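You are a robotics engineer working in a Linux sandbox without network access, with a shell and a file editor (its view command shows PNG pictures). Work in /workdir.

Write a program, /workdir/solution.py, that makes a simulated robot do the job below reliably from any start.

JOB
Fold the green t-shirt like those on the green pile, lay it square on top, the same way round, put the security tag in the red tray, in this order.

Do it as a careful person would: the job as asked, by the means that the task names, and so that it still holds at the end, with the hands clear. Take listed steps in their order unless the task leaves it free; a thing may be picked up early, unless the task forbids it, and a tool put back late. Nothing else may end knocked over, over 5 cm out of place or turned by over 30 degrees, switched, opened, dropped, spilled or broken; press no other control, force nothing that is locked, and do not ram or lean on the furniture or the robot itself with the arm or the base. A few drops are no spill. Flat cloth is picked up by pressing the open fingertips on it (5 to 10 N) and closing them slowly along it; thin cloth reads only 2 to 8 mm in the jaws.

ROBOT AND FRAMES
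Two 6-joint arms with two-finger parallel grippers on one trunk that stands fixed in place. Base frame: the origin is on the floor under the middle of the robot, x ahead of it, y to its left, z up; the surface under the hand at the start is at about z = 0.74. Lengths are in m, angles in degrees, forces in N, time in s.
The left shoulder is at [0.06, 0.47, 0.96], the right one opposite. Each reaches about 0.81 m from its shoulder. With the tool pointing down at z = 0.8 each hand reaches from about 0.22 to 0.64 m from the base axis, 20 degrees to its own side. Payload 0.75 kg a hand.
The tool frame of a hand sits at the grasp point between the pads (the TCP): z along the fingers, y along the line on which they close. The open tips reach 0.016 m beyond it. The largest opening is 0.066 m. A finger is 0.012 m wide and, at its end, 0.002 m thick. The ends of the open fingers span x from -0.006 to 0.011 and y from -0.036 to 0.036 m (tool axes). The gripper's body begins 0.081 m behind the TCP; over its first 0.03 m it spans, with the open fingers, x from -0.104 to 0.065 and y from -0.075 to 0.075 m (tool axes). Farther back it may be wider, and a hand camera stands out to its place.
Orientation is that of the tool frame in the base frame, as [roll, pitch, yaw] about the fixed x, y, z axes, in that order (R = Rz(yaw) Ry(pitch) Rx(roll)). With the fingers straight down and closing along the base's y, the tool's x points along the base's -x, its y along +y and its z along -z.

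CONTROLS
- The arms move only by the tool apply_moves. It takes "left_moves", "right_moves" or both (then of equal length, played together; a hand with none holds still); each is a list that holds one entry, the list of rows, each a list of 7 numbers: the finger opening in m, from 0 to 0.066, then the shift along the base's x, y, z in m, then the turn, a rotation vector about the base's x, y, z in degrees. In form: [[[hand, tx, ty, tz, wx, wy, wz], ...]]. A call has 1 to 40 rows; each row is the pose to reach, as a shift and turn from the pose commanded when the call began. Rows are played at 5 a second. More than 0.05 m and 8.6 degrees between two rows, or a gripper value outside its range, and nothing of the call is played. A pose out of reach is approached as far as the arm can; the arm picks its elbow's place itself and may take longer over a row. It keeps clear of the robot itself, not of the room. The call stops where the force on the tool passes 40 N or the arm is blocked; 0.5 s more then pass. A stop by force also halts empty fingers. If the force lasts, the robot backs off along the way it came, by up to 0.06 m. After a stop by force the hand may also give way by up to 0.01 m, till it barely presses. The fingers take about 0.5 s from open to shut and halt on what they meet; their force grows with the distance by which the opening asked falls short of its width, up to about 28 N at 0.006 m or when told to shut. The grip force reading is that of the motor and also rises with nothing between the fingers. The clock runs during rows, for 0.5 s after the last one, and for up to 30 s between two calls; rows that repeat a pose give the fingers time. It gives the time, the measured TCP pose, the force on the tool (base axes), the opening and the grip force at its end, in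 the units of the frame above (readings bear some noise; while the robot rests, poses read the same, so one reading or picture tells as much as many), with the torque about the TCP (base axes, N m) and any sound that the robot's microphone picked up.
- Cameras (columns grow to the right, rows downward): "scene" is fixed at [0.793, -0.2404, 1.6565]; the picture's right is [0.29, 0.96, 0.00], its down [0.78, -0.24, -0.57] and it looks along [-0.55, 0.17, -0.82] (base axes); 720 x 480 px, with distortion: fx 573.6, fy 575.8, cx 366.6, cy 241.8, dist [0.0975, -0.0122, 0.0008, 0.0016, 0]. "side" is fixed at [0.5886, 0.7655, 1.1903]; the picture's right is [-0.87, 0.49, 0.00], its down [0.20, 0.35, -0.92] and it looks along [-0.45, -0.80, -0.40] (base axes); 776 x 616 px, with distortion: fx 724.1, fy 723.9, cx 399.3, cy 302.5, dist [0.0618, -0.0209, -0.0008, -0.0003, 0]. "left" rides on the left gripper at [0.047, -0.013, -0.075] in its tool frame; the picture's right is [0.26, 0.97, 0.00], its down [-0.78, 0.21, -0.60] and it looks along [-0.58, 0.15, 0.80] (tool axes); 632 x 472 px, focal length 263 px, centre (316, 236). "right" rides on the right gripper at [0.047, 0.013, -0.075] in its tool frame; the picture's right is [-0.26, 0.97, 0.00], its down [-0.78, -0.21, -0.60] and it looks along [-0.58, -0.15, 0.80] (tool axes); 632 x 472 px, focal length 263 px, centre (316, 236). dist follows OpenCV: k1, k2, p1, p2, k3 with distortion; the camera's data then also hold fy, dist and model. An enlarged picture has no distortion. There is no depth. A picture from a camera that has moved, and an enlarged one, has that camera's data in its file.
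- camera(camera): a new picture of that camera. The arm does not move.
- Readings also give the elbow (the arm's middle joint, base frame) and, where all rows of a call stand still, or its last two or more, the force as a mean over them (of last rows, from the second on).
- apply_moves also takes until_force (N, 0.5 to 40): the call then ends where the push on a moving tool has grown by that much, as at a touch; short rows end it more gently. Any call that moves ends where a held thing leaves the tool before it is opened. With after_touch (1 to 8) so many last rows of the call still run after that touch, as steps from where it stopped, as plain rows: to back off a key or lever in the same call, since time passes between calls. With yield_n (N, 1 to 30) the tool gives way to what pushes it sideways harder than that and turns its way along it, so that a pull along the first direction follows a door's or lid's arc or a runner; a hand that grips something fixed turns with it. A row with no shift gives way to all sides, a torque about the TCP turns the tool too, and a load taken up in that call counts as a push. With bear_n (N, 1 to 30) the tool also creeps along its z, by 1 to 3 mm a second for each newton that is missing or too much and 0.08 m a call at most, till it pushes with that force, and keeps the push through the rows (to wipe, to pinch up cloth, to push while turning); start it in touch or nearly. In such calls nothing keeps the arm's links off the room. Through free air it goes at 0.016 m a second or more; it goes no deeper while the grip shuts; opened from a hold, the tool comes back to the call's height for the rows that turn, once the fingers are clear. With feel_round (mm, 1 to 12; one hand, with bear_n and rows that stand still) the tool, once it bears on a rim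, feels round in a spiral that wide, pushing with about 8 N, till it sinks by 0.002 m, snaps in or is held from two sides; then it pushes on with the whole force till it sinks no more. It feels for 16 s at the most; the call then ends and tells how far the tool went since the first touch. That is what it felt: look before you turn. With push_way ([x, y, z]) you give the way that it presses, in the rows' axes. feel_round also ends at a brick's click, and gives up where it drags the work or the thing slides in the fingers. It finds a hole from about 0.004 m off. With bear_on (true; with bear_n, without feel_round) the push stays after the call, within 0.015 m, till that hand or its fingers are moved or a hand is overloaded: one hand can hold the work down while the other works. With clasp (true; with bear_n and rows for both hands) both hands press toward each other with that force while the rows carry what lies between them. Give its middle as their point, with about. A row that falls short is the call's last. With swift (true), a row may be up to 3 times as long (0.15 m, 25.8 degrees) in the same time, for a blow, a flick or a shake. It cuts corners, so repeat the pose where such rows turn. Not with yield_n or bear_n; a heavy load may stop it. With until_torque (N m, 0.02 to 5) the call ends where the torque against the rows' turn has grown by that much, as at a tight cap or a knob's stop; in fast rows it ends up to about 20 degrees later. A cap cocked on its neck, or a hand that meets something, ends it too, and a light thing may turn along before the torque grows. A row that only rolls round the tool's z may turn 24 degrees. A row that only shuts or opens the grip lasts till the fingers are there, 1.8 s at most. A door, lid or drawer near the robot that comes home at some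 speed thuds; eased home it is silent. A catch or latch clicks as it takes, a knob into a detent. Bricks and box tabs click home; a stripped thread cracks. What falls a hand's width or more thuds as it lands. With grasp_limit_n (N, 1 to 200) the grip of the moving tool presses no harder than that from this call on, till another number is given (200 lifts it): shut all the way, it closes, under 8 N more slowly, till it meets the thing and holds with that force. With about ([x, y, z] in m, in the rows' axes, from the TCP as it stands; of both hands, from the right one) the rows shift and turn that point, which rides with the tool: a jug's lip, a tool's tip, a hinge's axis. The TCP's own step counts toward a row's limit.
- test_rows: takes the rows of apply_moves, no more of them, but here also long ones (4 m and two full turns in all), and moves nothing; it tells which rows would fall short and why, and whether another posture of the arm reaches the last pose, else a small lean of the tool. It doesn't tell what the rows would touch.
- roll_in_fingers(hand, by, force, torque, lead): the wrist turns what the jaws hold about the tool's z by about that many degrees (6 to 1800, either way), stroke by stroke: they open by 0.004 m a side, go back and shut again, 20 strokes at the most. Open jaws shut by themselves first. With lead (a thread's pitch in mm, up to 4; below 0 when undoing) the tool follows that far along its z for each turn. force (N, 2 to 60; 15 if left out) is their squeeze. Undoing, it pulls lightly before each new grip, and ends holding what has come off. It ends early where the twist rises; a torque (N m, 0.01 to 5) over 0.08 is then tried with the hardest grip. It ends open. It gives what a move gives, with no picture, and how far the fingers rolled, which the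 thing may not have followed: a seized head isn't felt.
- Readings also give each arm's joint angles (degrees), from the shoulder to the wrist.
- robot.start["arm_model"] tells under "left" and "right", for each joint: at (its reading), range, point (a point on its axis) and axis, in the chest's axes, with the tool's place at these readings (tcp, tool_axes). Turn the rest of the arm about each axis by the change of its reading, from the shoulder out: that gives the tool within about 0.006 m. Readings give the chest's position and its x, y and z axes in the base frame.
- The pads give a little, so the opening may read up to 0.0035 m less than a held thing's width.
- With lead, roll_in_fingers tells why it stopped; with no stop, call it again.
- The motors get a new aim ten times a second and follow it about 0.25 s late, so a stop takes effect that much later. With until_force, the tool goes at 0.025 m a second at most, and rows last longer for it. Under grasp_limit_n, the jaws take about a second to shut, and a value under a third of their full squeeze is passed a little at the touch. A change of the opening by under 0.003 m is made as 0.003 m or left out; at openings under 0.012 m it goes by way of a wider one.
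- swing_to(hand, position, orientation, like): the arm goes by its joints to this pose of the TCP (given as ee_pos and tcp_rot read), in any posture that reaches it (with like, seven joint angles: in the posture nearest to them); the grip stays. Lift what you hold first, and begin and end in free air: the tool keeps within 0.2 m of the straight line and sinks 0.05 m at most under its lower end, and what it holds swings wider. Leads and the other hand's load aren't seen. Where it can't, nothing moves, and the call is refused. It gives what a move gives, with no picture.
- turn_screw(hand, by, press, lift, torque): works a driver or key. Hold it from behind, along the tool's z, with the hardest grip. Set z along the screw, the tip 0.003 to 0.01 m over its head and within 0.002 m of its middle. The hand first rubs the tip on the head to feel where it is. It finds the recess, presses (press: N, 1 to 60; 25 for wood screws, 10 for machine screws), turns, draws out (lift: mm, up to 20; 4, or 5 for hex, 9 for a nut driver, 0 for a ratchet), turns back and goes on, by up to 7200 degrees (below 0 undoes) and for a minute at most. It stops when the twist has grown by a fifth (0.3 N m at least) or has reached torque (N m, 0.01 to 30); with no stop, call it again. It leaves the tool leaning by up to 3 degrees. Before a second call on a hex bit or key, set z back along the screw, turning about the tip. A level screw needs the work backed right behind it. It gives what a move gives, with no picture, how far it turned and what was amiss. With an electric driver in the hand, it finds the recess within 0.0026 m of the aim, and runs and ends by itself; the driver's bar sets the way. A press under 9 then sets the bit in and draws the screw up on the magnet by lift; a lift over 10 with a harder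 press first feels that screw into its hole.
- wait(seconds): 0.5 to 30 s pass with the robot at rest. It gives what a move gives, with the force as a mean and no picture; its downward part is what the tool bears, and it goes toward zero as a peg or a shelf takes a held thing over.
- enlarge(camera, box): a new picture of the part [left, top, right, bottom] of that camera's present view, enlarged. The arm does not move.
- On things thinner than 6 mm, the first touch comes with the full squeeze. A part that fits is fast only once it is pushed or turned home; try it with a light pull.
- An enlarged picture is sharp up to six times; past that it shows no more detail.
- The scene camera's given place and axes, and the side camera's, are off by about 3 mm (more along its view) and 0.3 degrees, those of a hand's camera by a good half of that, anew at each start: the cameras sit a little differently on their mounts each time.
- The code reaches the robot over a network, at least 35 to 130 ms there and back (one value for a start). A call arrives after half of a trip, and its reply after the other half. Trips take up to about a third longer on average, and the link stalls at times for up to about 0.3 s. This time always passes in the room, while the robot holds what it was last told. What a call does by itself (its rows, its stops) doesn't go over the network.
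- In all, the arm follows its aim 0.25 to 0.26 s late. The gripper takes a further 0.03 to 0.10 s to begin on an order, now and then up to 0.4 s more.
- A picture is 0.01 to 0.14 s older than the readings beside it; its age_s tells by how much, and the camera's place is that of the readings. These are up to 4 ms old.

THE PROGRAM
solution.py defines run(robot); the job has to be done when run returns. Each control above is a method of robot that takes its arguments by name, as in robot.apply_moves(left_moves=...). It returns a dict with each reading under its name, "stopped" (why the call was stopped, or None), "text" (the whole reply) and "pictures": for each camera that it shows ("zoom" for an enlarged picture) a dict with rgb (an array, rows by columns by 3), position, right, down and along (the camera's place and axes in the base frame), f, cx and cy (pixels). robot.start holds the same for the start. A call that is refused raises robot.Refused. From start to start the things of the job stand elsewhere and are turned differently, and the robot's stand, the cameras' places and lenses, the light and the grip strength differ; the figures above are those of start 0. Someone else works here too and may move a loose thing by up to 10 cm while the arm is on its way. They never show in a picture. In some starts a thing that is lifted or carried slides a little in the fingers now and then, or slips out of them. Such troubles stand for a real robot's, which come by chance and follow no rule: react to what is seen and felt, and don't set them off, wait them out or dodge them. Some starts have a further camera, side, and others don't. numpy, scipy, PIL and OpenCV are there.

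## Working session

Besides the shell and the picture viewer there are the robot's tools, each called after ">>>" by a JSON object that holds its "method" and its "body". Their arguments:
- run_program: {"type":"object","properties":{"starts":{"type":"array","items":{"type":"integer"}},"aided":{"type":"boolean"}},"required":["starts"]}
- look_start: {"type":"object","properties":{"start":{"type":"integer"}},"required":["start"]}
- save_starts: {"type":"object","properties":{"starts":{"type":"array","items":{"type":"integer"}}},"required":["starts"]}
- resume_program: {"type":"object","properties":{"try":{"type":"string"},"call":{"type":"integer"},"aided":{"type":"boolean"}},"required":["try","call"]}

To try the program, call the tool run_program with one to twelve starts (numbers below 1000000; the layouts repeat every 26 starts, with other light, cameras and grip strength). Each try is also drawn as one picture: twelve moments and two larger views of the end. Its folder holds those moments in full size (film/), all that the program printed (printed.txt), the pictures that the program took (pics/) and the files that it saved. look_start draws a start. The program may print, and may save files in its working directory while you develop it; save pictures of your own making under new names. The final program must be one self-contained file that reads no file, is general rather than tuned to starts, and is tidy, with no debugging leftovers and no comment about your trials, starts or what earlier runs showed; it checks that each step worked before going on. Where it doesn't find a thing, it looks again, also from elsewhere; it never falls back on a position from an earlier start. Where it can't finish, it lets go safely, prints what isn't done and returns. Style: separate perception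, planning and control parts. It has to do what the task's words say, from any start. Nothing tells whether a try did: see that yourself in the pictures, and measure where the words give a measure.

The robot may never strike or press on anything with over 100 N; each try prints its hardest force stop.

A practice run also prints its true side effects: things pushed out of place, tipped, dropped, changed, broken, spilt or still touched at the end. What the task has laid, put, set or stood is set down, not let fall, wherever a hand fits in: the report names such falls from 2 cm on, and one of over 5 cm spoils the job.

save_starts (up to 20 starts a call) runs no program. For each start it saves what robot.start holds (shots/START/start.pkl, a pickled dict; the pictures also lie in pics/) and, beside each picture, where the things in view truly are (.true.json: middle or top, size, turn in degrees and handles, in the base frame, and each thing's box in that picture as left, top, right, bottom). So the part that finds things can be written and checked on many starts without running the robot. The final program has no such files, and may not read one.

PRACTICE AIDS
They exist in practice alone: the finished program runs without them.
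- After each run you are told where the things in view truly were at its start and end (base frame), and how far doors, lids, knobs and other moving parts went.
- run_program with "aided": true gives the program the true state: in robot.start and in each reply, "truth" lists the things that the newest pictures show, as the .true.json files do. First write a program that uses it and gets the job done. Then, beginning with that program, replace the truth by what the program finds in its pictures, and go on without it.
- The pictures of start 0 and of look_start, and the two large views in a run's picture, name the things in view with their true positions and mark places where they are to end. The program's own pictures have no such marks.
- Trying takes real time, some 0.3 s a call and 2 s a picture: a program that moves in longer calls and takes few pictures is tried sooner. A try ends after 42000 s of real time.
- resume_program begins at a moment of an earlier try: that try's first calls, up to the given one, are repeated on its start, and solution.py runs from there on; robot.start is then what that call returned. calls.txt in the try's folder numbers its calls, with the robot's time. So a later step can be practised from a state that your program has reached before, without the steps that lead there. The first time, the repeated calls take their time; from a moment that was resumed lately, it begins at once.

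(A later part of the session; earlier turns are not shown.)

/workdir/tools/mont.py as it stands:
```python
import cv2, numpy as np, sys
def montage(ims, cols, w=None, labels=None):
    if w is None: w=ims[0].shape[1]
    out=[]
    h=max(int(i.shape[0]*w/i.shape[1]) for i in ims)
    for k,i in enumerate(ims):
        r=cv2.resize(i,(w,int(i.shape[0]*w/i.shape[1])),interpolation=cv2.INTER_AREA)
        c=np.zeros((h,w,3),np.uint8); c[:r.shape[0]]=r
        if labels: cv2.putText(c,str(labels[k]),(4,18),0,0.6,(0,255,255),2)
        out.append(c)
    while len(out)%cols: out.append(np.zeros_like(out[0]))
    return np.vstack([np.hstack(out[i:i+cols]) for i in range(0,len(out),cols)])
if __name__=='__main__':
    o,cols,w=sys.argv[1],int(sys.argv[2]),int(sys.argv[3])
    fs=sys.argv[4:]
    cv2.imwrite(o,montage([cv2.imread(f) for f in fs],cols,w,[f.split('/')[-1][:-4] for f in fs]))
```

View /workdir/view/a.png

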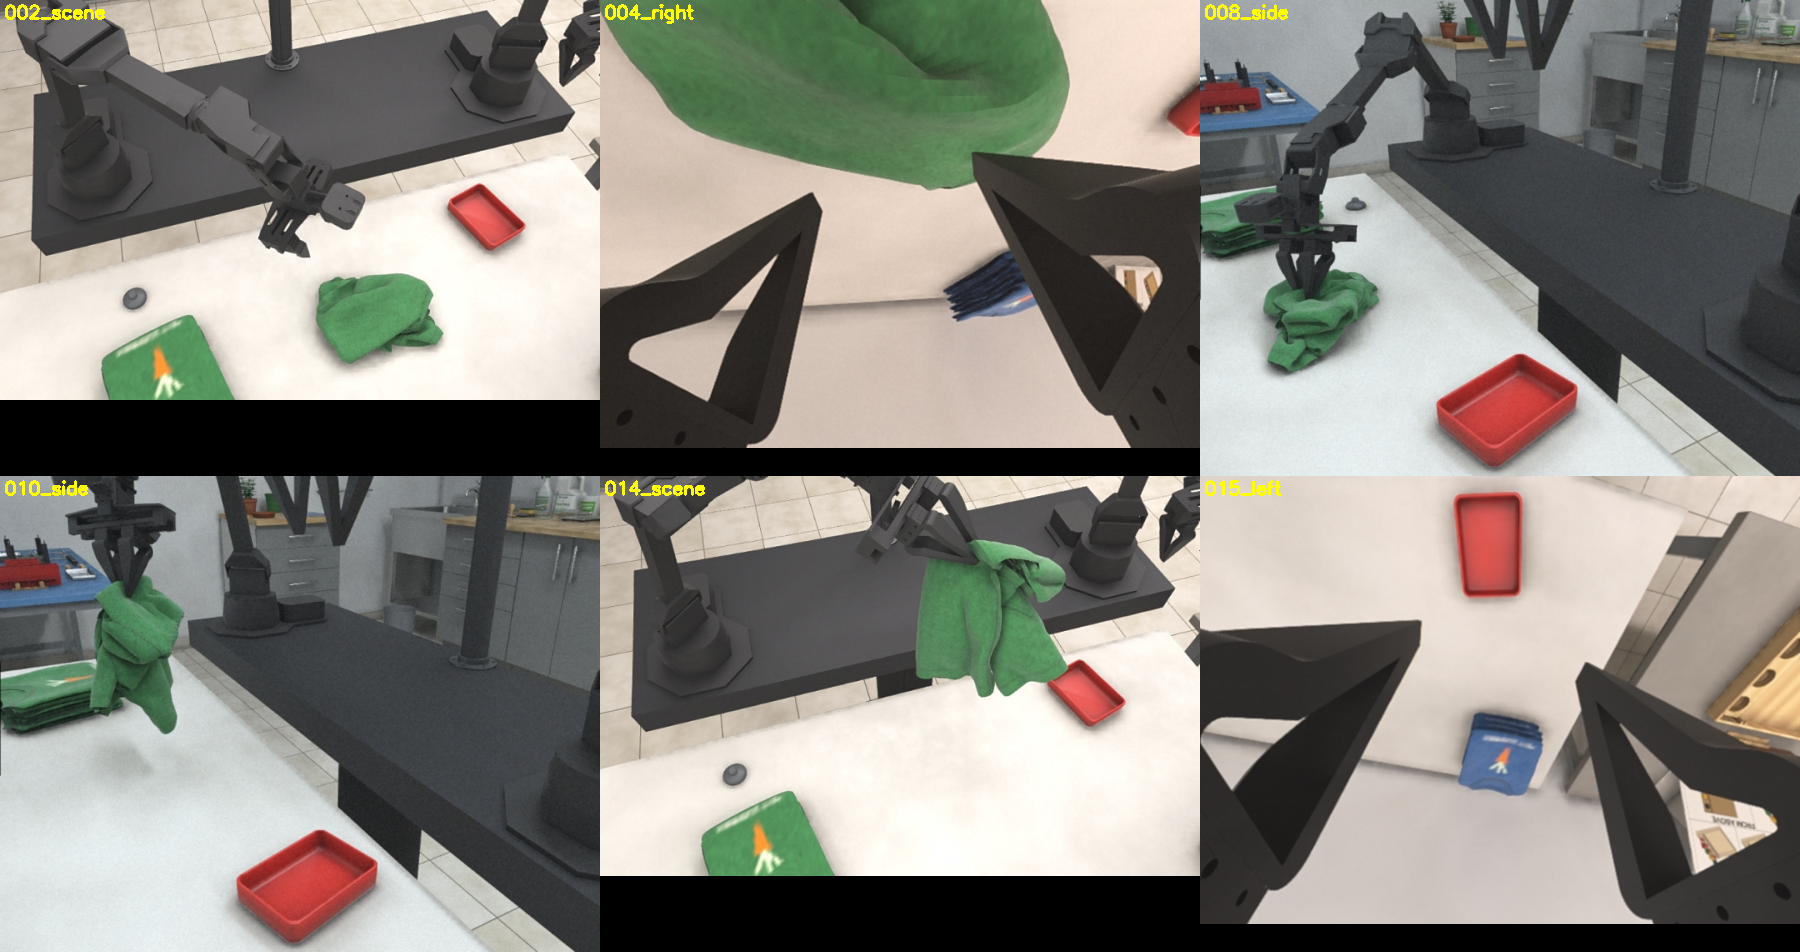

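```bash
cd /workdir; cat > tools/camerr.py <<'E'
import numpy as np, json, glob, pickle, itertools
from scipy.spatial.transform import Rotation as Rot
from scipy.optimize import least_squares
np.set_printoptions(precision=2,suppress=True,linewidth=200)
def corners(t):
    s=np.array(t['size'])/2
    P=np.array(list(itertools.product([-1,1],repeat=3)))*s
    return Rot.from_euler('z',t['yaw'],degrees=True).apply(P)+t['centre']
for i in range(26):
    s=pickle.load(open(f'shots/{i}/start.pkl','rb'))
    for c in ('left','right'):
        p=s['pictures'][c]; T=json.load(open(f'shots/{i}/pics/000_{c}.true.json'))['things']
        R=np.array([p['right'],p['down'],p['along']])
        for t in T:
            if 'box' in t and t['name'] in('security tag','red tray') and 'centre' in t:
                q=(corners(t)-p['position'])@R.T; uv=q[:,:2]/q[:,2:]*p['f']+[p['cx'],p['cy']]
                b=np.r_[uv.min(0),uv.max(0)]
                print(i,c,t['name'][:3],np.array(t['box']),np.array(t['box'])-b)
E
python3 tools/camerr.py | head -50
```

```text
0 left red [447  96 595 226] [10.62 12.39 -0.34  9.08]
0 right sec [136 148 167 177] [10.68 34.8  -9.64 19.23]
0 right red [616   5 632  93] [ -42.37  141.13 -224.34   12.79]
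1 left red [331  64 428 191] [-12.6  -12.09 -25.91  -9.76]
1 right sec [207 158 238 187] [  3.69  -8.37  -9.1  -17.88]
1 right red [611  93 632 150] [   4.96   63.02 -128.66  -31.11]
2 left red [349 184 434 284] [ 7.38  3.73  3.33 -4.18]
2 right sec [219  88 259 131] [ 4.51 -1.91 -8.16 -8.7 ]
3 left red [330  64 486 222] [  4.53  34.43 -11.8   11.83]
3 right sec [214  56 248  95] [ -7.63   5.18 -15.64  -6.18]
3 right red [564   0 632  66] [ -16.91  149.34 -182.31   13.14]
4 left red [355 221 407 291] [ 11.23  27.89 -40.12   9.26]
4 right sec [122 114 161 152] [22.3   5.81 -3.14 -4.28]
5 left red [314  96 418 211] [  4.7   -6.03  -0.83 -10.14]
5 right sec [202  76 236 114] [ 10.66  -6.98  -8.3  -22.4 ]
5 right red [537  28 632 155] [  4.57   1.9  -59.45  -5.32]
6 right sec [  2  93  54 139] [36.27 14.54 11.2  -9.34]
7 left red [347 122 442 224] [-13.56  -0.47 -25.27  -5.78]
7 right sec [147   0 201  44] [ 28.93  33.87   9.8  -16.54]
8 left red [375 154 447 239] [  0.61 -16.06  -1.81 -19.75]
8 right sec [157 208 186 230] [  1.06  -2.52 -11.76 -19.61]
9 left red [364 143 490 254] [ 21.77  -5.59  16.66 -16.18]
9 right sec [217  28 255  73] [  0.83  17.54 -17.94  -5.18]
10 left red [325  97 453 222] [ 0.71  6.8  -8.12 -2.25]
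10 right sec [164  52 213 106] [ 23.4    2.65  -4.77 -20.73]
11 left red [350 100 438 217] [ 1.39  0.52 -1.35 -1.5 ]
11 right sec [226 121 257 153] [ 6.83 19.38 -1.45 12.17]
11 right red [574   0 632  94] [  1.08  37.8  -76.23 -41.43]
12 left red [302 100 408 215] [ 7.85 15.24  0.68  6.3 ]
12 right sec [264 164 295 193] [ 11.11  -4.94  -2.87 -21.65]
13 left red [311 161 431 273] [ -8.28  -9.06 -16.88 -13.31]
13 right sec [157  16 200  66] [19.4   6.1   3.6  -4.37]
13 right red [601  97 632 157] [  21.2    62.73 -151.26  -12.54]
14 left red [385 112 492 232] [17.27 32.01  8.3  -0.87]
14 right sec [209  98 245 135] [  5.5   -6.22 -12.61 -22.39]
15 left red [359 161 474 262] [ 12.56  -4.21   6.24 -11.27]
15 right sec [258 218 281 239] [16.07  4.25  4.08 -7.48]
15 right red [590 101 632 164] [ 25.48  23.07 -88.19 -19.04]
16 left red [314   0 467 147] [ 7.8  40.26 -0.05 -5.06]
16 right sec [158 185 187 211] [32.45 11.09 12.82  1.58]
17 left red [338 105 484 240] [ 7.   -2.17  0.66 -9.86]
17 right sec [247  19 286  66] [ 7.74  4.86 -4.69 -5.3 ]
18 left red [327 163 432 254] [-10.61  13.4  -20.22   2.4 ]
18 right sec [243 100 274 134] [ 7.33  9.59 -0.53 -2.03]
18 right red [577 103 632 171] [   0.13   64.66 -124.87   -4.55]
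19 left red [361  91 448 210] [ 9.4   1.93  6.4  -4.8 ]
19 right sec [239  65 272 103] [ 9.65 -2.45  4.41 -8.19]
19 right red [621  24 632  85] [  17.19   79.98 -116.41  -36.95]
20 left red [288  44 414 178] [23.99 31.28 12.72 10.16]
20 right sec [216 152 251 186] [-0.07  6.1  -7.18 -2.91]
```

```bash
cd /workdir; cat > dev/base0.py <<'E'
import time, pickle
import numpy as np, cv2
from scipy.spatial.transform import Rotation as Rot, Slerp
np.set_printoptions(precision=3, suppress=True, linewidth=200)
HANDS=('left','right')
DOWN=np.diag([-1.,1.,-1.])
SH={'left':np.array([0.06,0.47,0.96]),'right':np.array([0.06,-0.47,0.96])}
def rz(a): return Rot.from_euler('z',a,degrees=True).as_matrix()
def ry(a): return Rot.from_euler('y',a,degrees=True).as_matrix()
def tool(yaw=0., lean=0., lean_to=None):
    a=np.radians(yaw if lean_to is None else lean_to)
    ax=np.array([np.sin(a),-np.cos(a),0])
    return Rot.from_rotvec(ax*np.radians(lean)).as_matrix()@rz(yaw)@DOWN
def heading(h,p): return np.degrees(np.arctan2(p[1]-SH[h][1],p[0]-SH[h][0]))
def ik(h,p,R):
    v=np.asarray(p)-0.2*R[:,2]-SH[h]; r=np.hypot(v[0],v[1]); d=np.hypot(r,v[2])
    if d>0.602 or d<0.1: return None
    psi=np.degrees(np.arctan2(v[1],v[0]))
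    a1=np.arctan2(r,v[2])-np.arccos((0.306**2+d*d-0.09)/(2*0.306*d))
    a2=np.degrees(np.arctan2(r-0.306*np.sin(a1),v[2]-0.306*np.cos(a1))); q2=np.degrees(a1)-11.31
    a,b,c=Rot.from_matrix((rz(psi)@ry(a2)).T@R).as_euler('ZYZ',degrees=True)
    if abs(a)>90: a,b,c=a-np.sign(a)*180,-b,c-np.sign(c)*180
    q=np.array([psi,q2,a2-q2,a,b,c])
    if q2>69 or q2<-100 or q[2]>170 or b>124 or b<-103 or abs(c)>172: return None
    return q
CAM={'left':(np.array([0.047,-0.013,-0.075]),np.array([[0.26,0.97,0],[-0.78,0.21,-0.6],[-0.58,0.15,0.8]])),
     'right':(np.array([0.047,0.013,-0.075]),np.array([[-0.26,0.97,0],[-0.78,-0.21,-0.6],[-0.58,-0.15,0.8]]))}
def aim(p,target,yaw,off=8):
    """tool at p whose z, tipped by off toward -x, points at target"""
    d=np.asarray(target)-p; lean=np.degrees(np.arctan2(np.hypot(d[0],d[1]),-d[2]))
    return tool(yaw,lean,np.degrees(np.arctan2(d[1],d[0])))@ry(off)
class Bot:
    def __init__(s,robot):
        s.r=robot; s.last=robot.start; s.n=0; s.dt=0
        s.grip={h:(0.066 if s.last[h+'_width']>0.03 else 0.0) for h in HANDS}
        s.log=[]
        s.cmd={h:(s.pos(h),s.rot(h)) for h in HANDS}
    def pos(s,h): return np.array(s.last[h+'_ee_pos'])
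    def rot(s,h): return Rot.from_euler('xyz',s.last[h+'_tcp_rot'],degrees=True).as_matrix()
    def sync(s,h): s.cmd[h]=(s.pos(h),s.rot(h))
    def call(s,name,**k):
        t=time.time()
        r=getattr(s.r,name)(**k); s.n+=1
        if 'left_ee_pos' in r: s.last=r
        s.dt=time.time()-t
        return r
    def shirt(s):
        for t in s.last.get('truth',[]):
            if t['name']=='green t-shirt': return t
    def thing(s,n):
        for t in s.last.get('truth',[]):
            if t['name']==n and 'centre' in t: return t
    def show(s,tag='',hands=HANDS):
        r=s.last
        print(f"[{tag}] call {s.n} t={r['time_s']} real={s.dt:.1f} stop={r['stopped']}")
        for h in hands: print('   ',h[0],r[h+'_ee_pos'],'err',np.round((s.pos(h)-s.cmd[h][0])*1000),'F',r[h+'_wrist_force'],'w',r[h+'_width'],r[h+'_gripper_force'])
        t=s.shirt()
        if t: print('     own',t['own_corners'],'neck',t['neck'],'open',t['lies_open'],'top',t['top_z'])
    def path(s,ways,step=0.045,turn=8.,hold=0,**opt):
        """ways: hand -> list of (pos or None, R or None, grip or None), equal lengths"""
        cur={h:s.cmd[h] for h in ways}; rows={h:[] for h in ways}
        for k in range(len(next(iter(ways.values())))):
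            D={};n=1
            for h,w in ways.items():
                p,R,g=w[k][:3]
                p=cur[h][0] if p is None else np.array(p,float); R=cur[h][1] if R is None else R
                if g is not None: s.grip[h]=g
                rv=Rot.from_matrix(R@cur[h][1].T).as_rotvec(degrees=True)
                D[h]=(p,R,rv); st=w[k][3] if len(w[k])>3 else step
                n=max(n,int(np.ceil(np.linalg.norm(p-cur[h][0])/st)),int(np.ceil(np.linalg.norm(rv)/turn)))
            for h,(p,R,rv) in D.items():
                for i in range(1,n+1):
                    rows[h].append((s.grip[h],cur[h][0]+(p-cur[h][0])*i/n,Rot.from_rotvec(rv*i/n,degrees=True).as_matrix()@cur[h][1]))
                cur[h]=(p,R)
        for h in rows: rows[h]+=[rows[h][-1]]*hold
        N=len(next(iter(rows.values())))
        for a in range(0,N,40):
            k={h+'_moves':[[[g,*map(float,p-s.cmd[h][0]),*map(float,Rot.from_matrix(R@s.cmd[h][1].T).as_rotvec(degrees=True))] for g,p,R in rows[h][a:a+40]]] for h in rows}
            r=s.call('apply_moves',**k,**opt)
            for h in rows: s.cmd[h]=rows[h][a:a+40][-1][1:]
            s.log.append((dict(s.cmd),{k:v for k,v in r.items() if k not in('pictures',)},opt))
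            if r['stopped']:
                print('STOPPED',r['stopped'])
                for h in rows: s.sync(h)
                break
        return r
    def move(s,goals,**k): return s.path({h:[g] for h,g in goals.items()},**k)
    def pic(s,c,name=None):
        r=s.call('camera',camera=c); p=r['pictures'][c]
        if name: pickle.dump(r,open(name+'.pkl','wb'))
        return p
def extra(r):
    return [l for l in r['text'].split('\n') if not l.startswith(('left_','right_','chest','time_s','left joints','right joints'))]
E
cat > dev/e2.py <<'E'
def run(robot):
    b=Bot(robot); rng=np.random.default_rng(int(robot.start['left_ee_pos'][0]*1e4))
    t=b.shirt(); c=np.array(t['centre']); oc=np.array(t['own_corners'])
    tray=np.array(b.thing('red tray')['centre']) if b.thing('red tray') else np.array([0.4,0.4,0.75])
    tag=np.array(b.thing('security tag')['centre'])
    for k in range(14):
        g={}
        for h in HANDS:
            sg=1 if h=='left' else -1
            for _ in range(1000):
                p=np.array([rng.uniform(0.25,0.6),sg*rng.uniform(0.14,0.45),rng.uniform(0.98,1.25)])
                tg=(c+(tray if h=='left' else tag))/2+rng.normal(0,0.04,3)*[1,1,0]
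                R=aim(p,tg,rng.uniform(-25,25))
                q=ik(h,p,R)
                if q is not None and abs(q[3])<50 and R[2,2]<-0.75 and q[4]>20: break
            g[h]=(p,R,0.066 if k<11 else 0.0)
        b.move(g); 
        for h in HANDS: b.pic(h,f'cal_{k:02d}_{h}')
    b.pic('scene','cal_scene'); b.pic('side','cal_side')
    b.show('cal')
    d=oc[2]-oc[0]; ang=np.degrees(np.arctan2(d[1],d[0]))-85.6
    g=c+rz(ang)@[0.058,0.075,0]; g[2]=0.765
    h='left' if g[1]>-0.02 else 'right'; o='right' if h=='left' else 'left'; so=1 if o=='left' else -1
    hd=heading(h,g)
    R=tool(hd,25)
    b.move({h:(g+[0,0,0.1],R,0.066),o:([0.35,so*0.3,1.2],aim(np.array([0.35,so*0.3,1.2]),c,0),0.066)}); b.pic(h); b.show('hover')
    b.move({h:(g,None,None)},step=0.03); b.show('down',[h])
    r=b.move({h:(None,None,0.066)},hold=2,bear_n=6); b.show('bear',[h]); print(extra(r)); b.pic(h)
    r=b.move({h:(None,None,0.0)}); b.show('shut',[h]); print(extra(r)); b.pic(h)
    top=np.array([0.45,-so*0.02,1.38])
    b.path({h:[(g+[0,0,0.15],None,None),(top,tool(heading(h,top),75),None)],
            o:[(None,None,None),([0.3,so*0.42,1.05],tool(heading(o,top),80),None)]}); b.show('up')
    b.pic('scene'); b.pic('side'); b.pic(o)
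    pickle.dump(b.log,open('log.pkl','wb'))
E
cat dev/base0.py dev/e2.py > solution.py
```

```text
(no output)
```

>>> {"method": "run_program", "body": {"starts": [0,4,10,13,21,25], "aided": true}}

```text
start 0: the program ran to its end; ended at 35 s after 55 calls; force stops 0; side effects: gt tee is still touched; picture: runs/005_start0/film.png
truly, at the start (base frame, m): green t-shirt middle [0.485, 0.009, 0.768], its own corners (two of the hem, then the upper outer ends) [[0.538, -0.048, 0.742], [0.448, -0.013, 0.741], [0.547, 0.069, 0.741], [0.531, 0.026, 0.777]], the middle of its top edge [0.521, 0.035, 0.769], 22% lying open; security tag middle [0.309, -0.448, 0.751], turned 12.0 degrees; red tray top [0.339, 0.314, 0.744], turned 105.0 degrees; red tray middle [0.339, 0.314, 0.755], turned -75.0 degrees; folded green t-shirt middle [0.516, -0.397, 0.792], turned -78.0 degrees
truly, at the end (base frame, m): green t-shirt middle [0.476, 0.01, 1.088], its own corners (two of the hem, then the upper outer ends) [[0.476, 0.08, 0.875], [0.47, 0.078, 1.039], [0.472, 0.038, 1.298], [0.507, -0.038, 0.886]], the middle of its top edge [0.537, -0.004, 1.104], 12% lying open; security tag middle [0.309, -0.448, 0.751], turned 12.0 degrees; red tray top [0.339, 0.314, 0.744], turned 105.0 degrees; folded green t-shirt middle [0.516, -0.397, 0.792], turned -78.0 degrees; folded green t-shirt middle [0.523, -0.399, 0.771], turned -77.0 degrees; folded green t-shirt middle [0.527, -0.391, 0.75], turned -79.0 degrees
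[cal] call 44 t=24.1 real=0.7 stop=None
    l [0.4286, 0.276, 1.1531] err [-1.  1.  2.] F [-9.7, 2.4, -7.5] w 0.0 21.1
    r [0.2613, -0.297, 1.0144] err [-1.  0.  3.] F [3.8, 3.5, 2.9] w 0.0 21.6
     own [[0.538, -0.048, 0.742], [0.448, -0.013, 0.741], [0.547, 0.069, 0.741], [0.531, 0.026, 0.777]] neck [0.521, 0.035, 0.769] open 0.22 top 0.819
[hover] call 46 t=26.7 real=0.4 stop=None
    l [0.5387, 0.0855, 0.8613] err [-4.  1. -4.] F [-9.5, 7.2, 0.8] w 0.0657 0.1
    r [0.35, -0.3012, 1.1995] err [ 0. -1. -0.] F [-5.5, -0.5, -6.4] w 0.0657 0.1
     own [[0.538, -0.048, 0.742], [0.448, -0.013, 0.741], [0.547, 0.069, 0.741], [0.531, 0.026, 0.777]] neck [0.521, 0.035, 0.769] open 0.22 top 0.819
[down] call 47 t=28.1 real=5.2 stop=None
    l [0.5438, 0.0837, 0.7709] err [ 1. -0.  6.] F [0.1, -1.1, 5.0] w 0.0657 0.1
     own [[0.538, -0.048, 0.742], [0.449, -0.013, 0.741], [0.548, 0.069, 0.741], [0.535, 0.03, 0.758]] neck [0.52, 0.034, 0.754] open 0.22 top 0.819
[bear] call 48 t=29.3 real=14.5 stop=None
    l [0.546, 0.0836, 0.7665] err [ 3. -0.  1.] F [-6.4, 5.2, 7.8] w 0.0657 0.1
     own [[0.538, -0.048, 0.742], [0.449, -0.013, 0.741], [0.548, 0.069, 0.741], [0.536, 0.03, 0.756]] neck [0.52, 0.034, 0.752] open 0.22 top 0.818
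[]
[shut] call 50 t=30.9 real=17.9 stop=None
    l [0.5443, 0.0826, 0.7614] err [ 1. -1. -4.] F [0.6, -0.8, 1.6] w 0.003 27.8
     own [[0.54, -0.044, 0.742], [0.449, -0.013, 0.741], [0.55, 0.075, 0.741], [0.539, 0.041, 0.759]] neck [0.523, 0.042, 0.76] open 0.22 top 0.818
[]
[up] call 52 t=34.4 real=25.3 stop=None
    l [0.4674, 0.0194, 1.325] err [ 17.  -1. -55.] F [-4.6, 4.3, -3.8] w 0.003 28.0
    r [0.3037, -0.4087, 1.0686] err [ 4. 11. 19.] F [2.1, 0.6, 3.0] w 0.0657 0.1
     own [[0.466, 0.067, 0.873], [0.461, 0.071, 1.038], [0.472, 0.038, 1.297], [0.484, -0.056, 0.888]] neck [0.529, -0.01, 1.103] open 0.13 top 1.338

start 4: the program ran to its end; ended at 44 s after 55 calls; force stops 0; side effects: gt tee is still touched; picture: runs/005_start4/film.png
truly, at the start (base frame, m): green t-shirt middle [0.431, -0.163, 0.768], its own corners (two of the hem, then the upper outer ends) [[0.469, -0.231, 0.742], [0.391, -0.175, 0.741], [0.507, -0.12, 0.741], [0.481, -0.157, 0.777]], the middle of its top edge [0.473, -0.147, 0.769], 22% lying open; security tag middle [0.274, -0.598, 0.751], turned 174.0 degrees; red tray top [0.476, 0.201, 0.744], turned 64.0 degrees; folded green t-shirt middle [0.489, -0.501, 0.792], turned -76.0 degrees; folded green t-shirt middle [0.495, -0.504, 0.771], turned -75.0 degrees; folded green t-shirt middle [0.499, -0.495, 0.75], turned -77.0 degrees; red tray middle [0.476, 0.201, 0.755], turned -116.0 degrees
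truly, at the end (base frame, m): green t-shirt middle [0.455, -0.028, 1.107], its own corners (two of the hem, then the upper outer ends) [[0.501, -0.064, 0.898], [0.51, -0.033, 1.064], [0.47, -0.023, 1.306], [0.38, -0.027, 0.9]], the middle of its top edge [0.494, -0.071, 1.096], 11% lying open; security tag middle [0.274, -0.598, 0.751], turned 174.0 degrees; red tray top [0.476, 0.201, 0.744], turned 64.0 degrees; red tray middle [0.476, 0.201, 0.755], turned -116.0 degrees
[cal] call 44 t=28.0 real=0.9 stop=None
    l [0.2809, 0.2471, 1.221] err [ 2. -2.  6.] F [4.3, -4.1, 5.7] w 0.0 25.0
    r [0.3884, -0.3363, 0.995] err [-2.  0.  0.] F [-6.2, -3.7, -1.3] w 0.0 26.2
     own [[0.469, -0.231, 0.742], [0.391, -0.175, 0.741], [0.507, -0.12, 0.741], [0.481, -0.157, 0.777]] neck [0.473, -0.147, 0.769] open 0.22 top 0.819
[hover] call 46 t=30.6 real=0.5 stop=None
    l [0.3497, 0.3023, 1.2028] err [-0.  2.  3.] F [-5.6, 0.5, -6.2] w 0.066 0.1
    r [0.503, -0.1102, 0.86] err [-3. -5. -5.] F [-6.3, -6.1, 1.6] w 0.0658 0.1
     own [[0.469, -0.231, 0.742], [0.391, -0.175, 0.741], [0.507, -0.12, 0.741], [0.481, -0.157, 0.777]] neck [0.473, -0.147, 0.769] open 0.22 top 0.819
[down] call 47 t=32.2 real=4.4 stop=None
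    r [0.5063, -0.1063, 0.7645] err [ 0. -1. -1.] F [0.3, 0.5, 3.9] w 0.0658 0.1
     own [[0.469, -0.231, 0.742], [0.391, -0.175, 0.741], [0.507, -0.12, 0.741], [0.482, -0.155, 0.774]] neck [0.473, -0.146, 0.768] open 0.22 top 0.819
[bear] call 48 t=33.5 real=11.1 stop=None
    r [0.5086, -0.1048, 0.7604] err [ 3.  0. -5.] F [-5.9, -5.6, 8.7] w 0.0658 0.1
     own [[0.469, -0.231, 0.742], [0.391, -0.175, 0.741], [0.507, -0.12, 0.741], [0.482, -0.154, 0.773]] neck [0.473, -0.146, 0.768] open 0.22 top 0.819
[]
[shut] call 50 t=39.3 real=48.2 stop=None
    r [0.5064, -0.0996, 0.7605] err [ 0.  5. -5.] F [-4.7, -2.7, 7.6] w 0.0051 6.6
     own [[0.469, -0.232, 0.742], [0.391, -0.175, 0.741], [0.496, -0.113, 0.743], [0.483, -0.159, 0.776]] neck [0.474, -0.149, 0.77] open 0.21 top 0.819
[]
[up] call 52 t=43.3 real=34.6 stop=None
    l [0.2996, 0.4209, 1.0595] err [-0.  1. 10.] F [2.0, 0.3, 2.8] w 0.066 0.1
    r [0.4636, -0.0177, 1.333] err [ 14.   2. -47.] F [-1.0, -1.8, -1.1] w 0.0048 6.7
     own [[0.506, -0.032, 0.897], [0.513, -0.014, 1.064], [0.47, -0.023, 1.306], [0.394, -0.002, 0.898]] neck [0.497, -0.056, 1.094] open 0.11 top 1.349

start 10: the program ran to its end; ended at 39 s after 55 calls; force stops 0; side effects: gt tee is still touched; picture: runs/005_start10/film.png
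truly, at the start (base frame, m): green t-shirt middle [0.393, 0.035, 0.768], its own corners (two of the hem, then the upper outer ends) [[0.451, -0.017, 0.742], [0.359, 0.01, 0.741], [0.45, 0.101, 0.741], [0.438, 0.057, 0.777]], the middle of its top edge [0.427, 0.064, 0.769], 22% lying open; security tag middle [0.298, -0.203, 0.751], turned 24.0 degrees; red tray top [0.419, 0.318, 0.744], turned 60.0 degrees; red tray middle [0.419, 0.318, 0.755], turned -120.0 degrees; folded green t-shirt middle [0.503, -0.312, 0.792], turned -69.0 degrees; folded green t-shirt middle [0.509, -0.319, 0.771], turned -68.0 degrees; folded green t-shirt middle [0.513, -0.31, 0.75], turned -71.0 degrees
truly, at the end (base frame, m): green t-shirt middle [0.46, 0.016, 1.094], its own corners (two of the hem, then the upper outer ends) [[0.513, 0.042, 0.879], [0.506, 0.05, 1.045], [0.448, 0.036, 1.302], [0.432, -0.038, 0.886]], the middle of its top edge [0.533, 0.031, 1.105], 11% lying open; security tag middle [0.298, -0.203, 0.751], turned 24.0 degrees; red tray top [0.419, 0.318, 0.744], turned 60.0 degrees; folded green t-shirt middle [0.503, -0.312, 0.792], turned -69.0 degrees; folded green t-shirt middle [0.509, -0.319, 0.771], turned -68.0 degrees; folded green t-shirt middle [0.513, -0.31, 0.75], turned -71.0 degrees
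[cal] call 44 t=27.8 real=0.7 stop=None
    l [0.2817, 0.2804, 0.9828] err [1. 1. 1.] F [5.3, -3.8, 1.2] w 0.0 24.3
    r [0.2827, -0.4288, 1.2109] err [-2.  3.  5.] F [-4.3, 1.1, -6.1] w 0.0 24.4
     own [[0.451, -0.017, 0.742], [0.359, 0.01, 0.741], [0.45, 0.101, 0.741], [0.438, 0.057, 0.777]] neck [0.427, 0.064, 0.769] open 0.22 top 0.819
[hover] call 46 t=30.1 real=0.4 stop=None
    l [0.4429, 0.118, 0.8629] err [-2.  3. -2.] F [-7.3, 5.3, -1.4] w 0.0658 0.0
    r [0.3496, -0.3022, 1.2019] err [-0. -2.  2.] F [-5.4, -1.1, -4.0] w 0.0659 0.0
     own [[0.451, -0.017, 0.742], [0.359, 0.01, 0.741], [0.45, 0.101, 0.741], [0.438, 0.057, 0.777]] neck [0.427, 0.064, 0.769] open 0.22 top 0.819
[down] call 47 t=31.8 real=9.2 stop=None
    l [0.4456, 0.1158, 0.7721] err [1. 1. 7.] F [-1.9, 1.7, 7.7] w 0.0656 0.1
     own [[0.451, -0.017, 0.742], [0.359, 0.01, 0.741], [0.451, 0.1, 0.741], [0.442, 0.059, 0.758]] neck [0.427, 0.063, 0.753] open 0.22 top 0.819
[bear] call 48 t=33.0 real=17.6 stop=None
    l [0.4454, 0.1158, 0.7715] err [1. 1. 6.] F [-3.2, 3.6, 9.3] w 0.0656 0.1
     own [[0.451, -0.017, 0.742], [0.359, 0.01, 0.741], [0.451, 0.1, 0.741], [0.442, 0.059, 0.758]] neck [0.427, 0.063, 0.753] open 0.22 top 0.818
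[]
[shut] call 50 t=34.7 real=16.4 stop=None
    l [0.4426, 0.1174, 0.7649] err [-2.  3. -0.] F [-4.3, 4.9, 2.2] w 0.0019 28.3
     own [[0.451, -0.016, 0.742], [0.359, 0.01, 0.741], [0.452, 0.102, 0.741], [0.442, 0.066, 0.761]] neck [0.427, 0.067, 0.763] open 0.22 top 0.818
[]
[up] call 52 t=38.6 real=25.9 stop=None
    l [0.4557, 0.0224, 1.3379] err [  6.   2. -42.] F [-4.6, 6.5, -6.5] w 0.0019 28.3
    r [0.3022, -0.4186, 1.0567] err [2. 1. 7.] F [1.8, 1.1, 2.6] w 0.0659 0.0
     own [[0.54, 0.024, 0.882], [0.52, 0.043, 1.047], [0.448, 0.035, 1.302], [0.455, -0.053, 0.887]] neck [0.54, 0.031, 1.107] open 0.11 top 1.345

start 13: the program ran to its end; ended at 38 s after 55 calls; force stops 0; side effects: gt tee is still touched; picture: runs/005_start13/film.png
truly, at the start (base frame, m): green t-shirt middle [0.483, -0.13, 0.768], its own corners (two of the hem, then the upper outer ends) [[0.53, -0.193, 0.742], [0.444, -0.148, 0.741], [0.552, -0.077, 0.741], [0.531, -0.118, 0.776]], the middle of its top edge [0.522, -0.109, 0.769], 22% lying open; security tag middle [0.268, -0.407, 0.751], turned 156.0 degrees; red tray top [0.484, 0.155, 0.744], turned 72.0 degrees; red tray middle [0.484, 0.155, 0.755], turned -108.0 degrees; folded green t-shirt middle [0.586, -0.432, 0.792], turned -101.0 degrees; folded green t-shirt middle [0.588, -0.447, 0.771], turned -100.0 degrees; folded green t-shirt middle [0.594, -0.44, 0.75], turned -103.0 degrees
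truly, at the end (base frame, m): green t-shirt middle [0.457, -0.022, 1.108], its own corners (two of the hem, then the upper outer ends) [[0.523, -0.033, 0.898], [0.507, 0.005, 1.064], [0.472, -0.015, 1.308], [0.395, -0.025, 0.901]], the middle of its top edge [0.502, -0.057, 1.103], 11% lying open; security tag middle [0.268, -0.407, 0.751], turned 156.0 degrees; red tray top [0.484, 0.155, 0.744], turned 72.0 degrees; red tray middle [0.484, 0.155, 0.755], turned -108.0 degrees
[cal] call 44 t=25.7 real=0.9 stop=None
    l [0.4188, 0.1799, 1.1868] err [1. 0. 1.] F [-7.8, 6.2, -8.5] w 0.0 22.2
    r [0.3137, -0.4217, 1.0851] err [2. 0. 1.] F [6.1, -1.1, 3.6] w 0.0 23.0
     own [[0.53, -0.193, 0.742], [0.444, -0.148, 0.741], [0.552, -0.077, 0.741], [0.531, -0.118, 0.776]] neck [0.522, -0.109, 0.769] open 0.22 top 0.819
[hover] call 46 t=29.2 real=0.4 stop=None
    l [0.353, 0.299, 1.204] err [ 3. -1.  4.] F [7.2, -0.5, 4.8] w 0.0656 0.1
    r [0.5452, -0.0651, 0.8585] err [-4. -3. -6.] F [-10.3, -8.9, -0.1] w 0.0656 0.0
     own [[0.53, -0.193, 0.742], [0.444, -0.148, 0.741], [0.552, -0.077, 0.741], [0.531, -0.118, 0.776]] neck [0.522, -0.109, 0.769] open 0.22 top 0.819
[down] call 47 t=30.9 real=3.8 stop=None
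    r [0.5465, -0.0643, 0.7652] err [-2. -2.  0.] F [-1.0, -0.4, 3.7] w 0.0656 0.0
     own [[0.53, -0.193, 0.742], [0.444, -0.148, 0.741], [0.552, -0.077, 0.741], [0.532, -0.116, 0.775]] neck [0.522, -0.108, 0.769] open 0.22 top 0.819
[bear] call 48 t=32.1 real=10.3 stop=None
    r [0.5483, -0.0631, 0.7601] err [-1. -1. -5.] F [-13.1, -9.5, 9.5] w 0.0656 0.1
     own [[0.53, -0.193, 0.742], [0.444, -0.148, 0.741], [0.552, -0.077, 0.741], [0.531, -0.116, 0.775]] neck [0.522, -0.108, 0.769] open 0.22 top 0.819
[]
[shut] call 50 t=33.9 real=20.6 stop=None
    r [0.5565, -0.07, 0.76] err [ 8. -8. -5.] F [-8.6, -9.4, 6.4] w 0.0041 24.0
     own [[0.53, -0.2, 0.742], [0.444, -0.151, 0.741], [0.548, -0.078, 0.742], [0.537, -0.122, 0.776]] neck [0.527, -0.118, 0.771] open 0.21 top 0.818
[]
[up] call 52 t=37.8 real=41.9 stop=None
    l [0.3003, 0.4186, 1.0597] err [ 0. -1. 10.] F [1.1, -0.7, 3.9] w 0.0656 0.0
    r [0.467, -0.0191, 1.3318] err [ 17.   1. -48.] F [-4.6, -3.7, -3.3] w 0.0041 23.9
     own [[0.519, -0.022, 0.897], [0.505, 0.009, 1.064], [0.472, -0.015, 1.308], [0.391, -0.014, 0.902]] neck [0.5, -0.059, 1.103] open 0.12 top 1.35

start 21: the program ran to its end; ended at 42 s after 55 calls; force stops 0; side effects: gt tee is still touched; picture: runs/005_start21/film.png
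truly, at the start (base frame, m): green t-shirt middle [0.495, 0.029, 0.768], its own corners (two of the hem, then the upper outer ends) [[0.561, -0.012, 0.742], [0.465, -0.001, 0.741], [0.541, 0.103, 0.741], [0.536, 0.058, 0.777]], the middle of its top edge [0.524, 0.063, 0.769], 22% lying open; security tag middle [0.343, -0.251, 0.751], turned -153.0 degrees; red tray top [0.335, 0.282, 0.744], turned 106.0 degrees; red tray middle [0.335, 0.282, 0.755], turned -74.0 degrees; folded green t-shirt middle [0.557, -0.39, 0.792], turned -115.0 degrees
truly, at the end (base frame, m): green t-shirt middle [0.461, 0.012, 1.107], its own corners (two of the hem, then the upper outer ends) [[0.51, 0.054, 0.893], [0.492, 0.064, 1.058], [0.455, 0.045, 1.315], [0.44, -0.05, 0.903]], the middle of its top edge [0.532, 0.007, 1.125], 11% lying open; security tag middle [0.343, -0.251, 0.751], turned -153.0 degrees; red tray top [0.335, 0.282, 0.744], turned 106.0 degrees; folded green t-shirt middle [0.557, -0.39, 0.792], turned -115.0 degrees; folded green t-shirt middle [0.555, -0.394, 0.771], turned -114.0 degrees; folded green t-shirt middle [0.563, -0.39, 0.75], turned -117.0 degrees
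[cal] call 44 t=27.2 real=0.8 stop=None
    l [0.2876, 0.2013, 1.1586] err [ 1. -2.  0.] F [4.9, -5.1, 5.7] w 0.0 18.7
    r [0.3194, -0.2281, 1.1061] err [-1. -3.  0.] F [-5.0, -3.7, -4.8] w 0.0 17.5
     own [[0.561, -0.012, 0.742], [0.465, -0.001, 0.741], [0.541, 0.103, 0.741], [0.536, 0.058, 0.777]] neck [0.524, 0.063, 0.769] open 0.22 top 0.819
[hover] call 46 t=29.9 real=0.4 stop=None
    l [0.5286, 0.1195, 0.8627] err [-4.  4. -2.] F [-8.4, 6.2, 0.4] w 0.066 0.0
    r [0.3537, -0.2991, 1.1949] err [ 4.  1. -5.] F [0.3, 0.9, -3.9] w 0.0656 0.1
     own [[0.561, -0.012, 0.742], [0.465, -0.001, 0.741], [0.541, 0.103, 0.741], [0.536, 0.058, 0.777]] neck [0.524, 0.063, 0.769] open 0.22 top 0.819
[down] call 47 t=31.3 real=6.1 stop=None
    l [0.533, 0.1172, 0.7704] err [0. 1. 5.] F [0.9, -0.7, 5.5] w 0.066 0.0
     own [[0.561, -0.012, 0.742], [0.465, -0.001, 0.741], [0.542, 0.103, 0.741], [0.539, 0.062, 0.758]] neck [0.525, 0.063, 0.751] open 0.22 top 0.819
[bear] call 48 t=32.5 real=16.3 stop=None
    l [0.5332, 0.1169, 0.768] err [0. 1. 3.] F [-7.2, 5.1, 9.0] w 0.066 0.0
     own [[0.561, -0.012, 0.742], [0.465, -0.001, 0.741], [0.542, 0.103, 0.741], [0.539, 0.062, 0.756]] neck [0.525, 0.062, 0.749] open 0.22 top 0.818
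[]
[shut] call 50 t=38.1 real=65.8 stop=None
    l [0.5317, 0.1152, 0.7646] err [-1. -1. -0.] F [-2.4, 1.0, 4.0] w 0.0041 3.2
     own [[0.561, -0.011, 0.742], [0.465, -0.001, 0.741], [0.543, 0.107, 0.741], [0.543, 0.071, 0.755]] neck [0.526, 0.069, 0.759] open 0.22 top 0.818
[]
[up] call 52 t=41.9 real=23.3 stop=None
    l [0.4567, 0.0216, 1.3394] err [  7.   2. -41.] F [-3.2, 3.5, -3.3] w 0.0041 2.4
    r [0.2996, -0.4196, 1.0559] err [-0.  0.  6.] F [1.5, 0.5, 2.7] w 0.0656 0.2
     own [[0.496, 0.055, 0.892], [0.485, 0.059, 1.057], [0.45, 0.042, 1.315], [0.429, -0.055, 0.904]] neck [0.529, 0.008, 1.123] open 0.11 top 1.358

start 25: the program ran to its end; ended at 35 s after 55 calls; force stops 0; side effects: gt tee is still touched; picture: runs/005_start25/film.png
truly, at the start (base frame, m): green t-shirt middle [0.445, 0.061, 0.768], its own corners (two of the hem, then the upper outer ends) [[0.504, 0.011, 0.742], [0.411, 0.036, 0.741], [0.5, 0.129, 0.741], [0.489, 0.084, 0.776]], the middle of its top edge [0.478, 0.091, 0.769], 22% lying open; security tag middle [0.318, -0.341, 0.751], turned 46.0 degrees; red tray top [0.385, 0.256, 0.744], turned 126.0 degrees; red tray middle [0.385, 0.256, 0.755], turned -54.0 degrees; folded green t-shirt middle [0.524, -0.429, 0.792], turned -118.0 degrees; folded green t-shirt middle [0.522, -0.432, 0.771], turned -116.0 degrees; folded green t-shirt middle [0.529, -0.429, 0.75], turned -119.0 degrees
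truly, at the end (base frame, m): green t-shirt middle [0.471, 0.016, 1.11], its own corners (two of the hem, then the upper outer ends) [[0.445, 0.089, 0.899], [0.453, 0.088, 1.064], [0.474, 0.038, 1.322], [0.516, -0.012, 0.909]], the middle of its top edge [0.516, -0.005, 1.124], 11% lying open; security tag middle [0.318, -0.341, 0.751], turned 46.0 degrees; red tray top [0.385, 0.256, 0.744], turned 126.0 degrees; folded green t-shirt middle [0.524, -0.429, 0.792], turned -118.0 degrees; folded green t-shirt middle [0.522, -0.432, 0.771], turned -116.0 degrees; folded green t-shirt middle [0.529, -0.429, 0.75], turned -119.0 degrees
[cal] call 44 t=23.9 real=0.7 stop=None
    l [0.3075, 0.3679, 1.1664] err [-3.  0.  1.] F [-3.9, -0.6, -3.6] w 0.0 25.4
    r [0.3428, -0.3749, 1.0198] err [-1. -0.  1.] F [8.6, 0.0, 2.5] w 0.0 25.6
     own [[0.504, 0.011, 0.742], [0.411, 0.036, 0.741], [0.5, 0.129, 0.741], [0.489, 0.084, 0.776]] neck [0.478, 0.091, 0.769] open 0.22 top 0.819
[hover] call 46 t=26.7 real=0.4 stop=None
    l [0.4907, 0.1452, 0.8656] err [-4.  3.  1.] F [-6.1, 3.6, -0.8] w 0.066 0.1
    r [0.3505, -0.3022, 1.201] err [ 1. -2.  1.] F [-6.2, -1.0, -6.2] w 0.0656 0.1
     own [[0.504, 0.011, 0.742], [0.411, 0.036, 0.741], [0.5, 0.129, 0.741], [0.489, 0.084, 0.776]] neck [0.478, 0.091, 0.769] open 0.22 top 0.819
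[down] call 47 t=28.1 real=4.9 stop=None
    l [0.4945, 0.1441, 0.7698] err [0. 2. 5.] F [-1.7, 0.3, 5.2] w 0.0658 0.1
     own [[0.504, 0.011, 0.742], [0.411, 0.036, 0.741], [0.501, 0.128, 0.741], [0.492, 0.088, 0.757]] neck [0.477, 0.09, 0.75] open 0.22 top 0.818
[bear] call 48 t=29.3 real=15.1 stop=None
    l [0.4951, 0.1436, 0.7674] err [1. 2. 2.] F [-5.2, 3.6, 7.6] w 0.0658 0.0
     own [[0.504, 0.011, 0.742], [0.411, 0.036, 0.741], [0.501, 0.128, 0.741], [0.493, 0.088, 0.755]] neck [0.477, 0.089, 0.749] open 0.22 top 0.818
[]
[shut] call 50 t=30.9 real=17.4 stop=None
    l [0.4933, 0.1434, 0.7628] err [-1.  1. -2.] F [-2.3, 2.1, 2.8] w 0.0028 33.1
     own [[0.505, 0.013, 0.742], [0.411, 0.036, 0.741], [0.502, 0.133, 0.741], [0.495, 0.098, 0.759]] neck [0.479, 0.097, 0.76] open 0.21 top 0.818
[]
[up] call 52 t=34.6 real=26.4 stop=None
    l [0.4588, 0.0251, 1.3413] err [  9.   5. -39.] F [-2.5, 3.4, -2.7] w 0.0026 33.1
    r [0.3, -0.4199, 1.0557] err [0. 0. 6.] F [1.4, 0.4, 4.5] w 0.0656 0.0
     own [[0.436, 0.078, 0.896], [0.447, 0.079, 1.061], [0.473, 0.038, 1.321], [0.515, -0.016, 0.909]] neck [0.517, -0.002, 1.123] open 0.11 top 1.361
```

```bash
cd /workdir; ls runs; ls -l --time-style=full-iso runs/*/printed.txt; cat runs/*start21/printed.txt
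```

```text
002_start1
004_start0
005_start0
005_start10
005_start13
005_start21
005_start25
005_start4
-rw-r--r-- 1 agent agent 8784 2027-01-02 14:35:36.130359876 +0000 runs/004_start0/printed.txt
-rw-r--r-- 1 agent agent 1878 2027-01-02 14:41:51.322375701 +0000 runs/005_start0/printed.txt
-rw-r--r-- 1 agent agent 1863 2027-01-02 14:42:00.166376074 +0000 runs/005_start10/printed.txt
-rw-r--r-- 1 agent agent 1898 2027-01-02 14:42:06.382376336 +0000 runs/005_start13/printed.txt
-rw-r--r-- 1 agent agent 1879 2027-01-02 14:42:42.259677647 +0000 runs/005_start21/printed.txt
-rw-r--r-- 1 agent agent 1865 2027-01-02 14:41:52.606375755 +0000 runs/005_start25/printed.txt
-rw-r--r-- 1 agent agent 1903 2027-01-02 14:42:30.166377339 +0000 runs/005_start4/printed.txt
[cal] call 44 t=27.2 real=0.8 stop=None
    l [0.2876, 0.2013, 1.1586] err [ 1. -2.  0.] F [4.9, -5.1, 5.7] w 0.0 18.7
    r [0.3194, -0.2281, 1.1061] err [-1. -3.  0.] F [-5.0, -3.7, -4.8] w 0.0 17.5
     own [[0.561, -0.012, 0.742], [0.465, -0.001, 0.741], [0.541, 0.103, 0.741], [0.536, 0.058, 0.777]] neck [0.524, 0.063, 0.769] open 0.22 top 0.819
[hover] call 46 t=29.9 real=0.4 stop=None
    l [0.5286, 0.1195, 0.8627] err [-4.  4. -2.] F [-8.4, 6.2, 0.4] w 0.066 0.0
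    r [0.3537, -0.2991, 1.1949] err [ 4.  1. -5.] F [0.3, 0.9, -3.9] w 0.0656 0.1
     own [[0.561, -0.012, 0.742], [0.465, -0.001, 0.741], [0.541, 0.103, 0.741], [0.536, 0.058, 0.777]] neck [0.524, 0.063, 0.769] open 0.22 top 0.819
[down] call 47 t=31.3 real=6.1 stop=None
    l [0.533, 0.1172, 0.7704] err [0. 1. 5.] F [0.9, -0.7, 5.5] w 0.066 0.0
     own [[0.561, -0.012, 0.742], [0.465, -0.001, 0.741], [0.542, 0.103, 0.741], [0.539, 0.062, 0.758]] neck [0.525, 0.063, 0.751] open 0.22 top 0.819
[bear] call 48 t=32.5 real=16.3 stop=None
    l [0.5332, 0.1169, 0.768] err [0. 1. 3.] F [-7.2, 5.1, 9.0] w 0.066 0.0
     own [[0.561, -0.012, 0.742], [0.465, -0.001, 0.741], [0.542, 0.103, 0.741], [0.539, 0.062, 0.756]] neck [0.525, 0.062, 0.749] open 0.22 top 0.818
[]
[shut] call 50 t=38.1 real=65.8 stop=None
    l [0.5317, 0.1152, 0.7646] err [-1. -1. -0.] F [-2.4, 1.0, 4.0] w 0.0041 3.2
     own [[0.561, -0.011, 0.742], [0.465, -0.001, 0.741], [0.543, 0.107, 0.741], [0.543, 0.071, 0.755]] neck [0.526, 0.069, 0.759] open 0.22 top 0.818
[]
[up] call 52 t=41.9 real=23.3 stop=None
    l [0.4567, 0.0216, 1.3394] err [  7.   2. -41.] F [-3.2, 3.5, -3.3] w 0.0041 2.4
    r [0.2996, -0.4196, 1.0559] err [-0.  0.  6.] F [1.5, 0.5, 2.7] w 0.0656 0.2
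     own [[0.496, 0.055, 0.892], [0.485, 0.059, 1.057], [0.45, 0.042, 1.315], [0.429, -0.055, 0.904]] neck [0.529, 0.008, 1.123] open 0.11 top 1.358
```

```bash
cd /workdir; ls runs/005_start0/pics | tail -14 | grep png | tr '\n' ' '; python3 tools/mont.py view/a.png 3 560 runs/005_start0/pics/0{45_left,49_left,53_scene}.png runs/005_start{4,13,21}/pics/054_side.png runs/005_start{0,21}/pics/055_right.png runs/005_start13/pics/055_left.png 2>&1 | tail -1
```

```text
048_side.png 050_left.png 054_left.png 056_left.png 059_scene.png 060_side.png 061_right.png AttributeError: 'NoneType' object has no attribute 'shape'
```

```bash
cd /workdir; python3 tools/mont.py view/a.png 3 560 runs/005_start0/pics/0{50_left,54_left,59_scene}.png runs/005_start{4,13,21}/pics/060_side.png runs/005_start{0,21}/pics/061_right.png runs/005_start13/pics/061_left.png 2>&1 | tail -1
```

```text
(no output)
```

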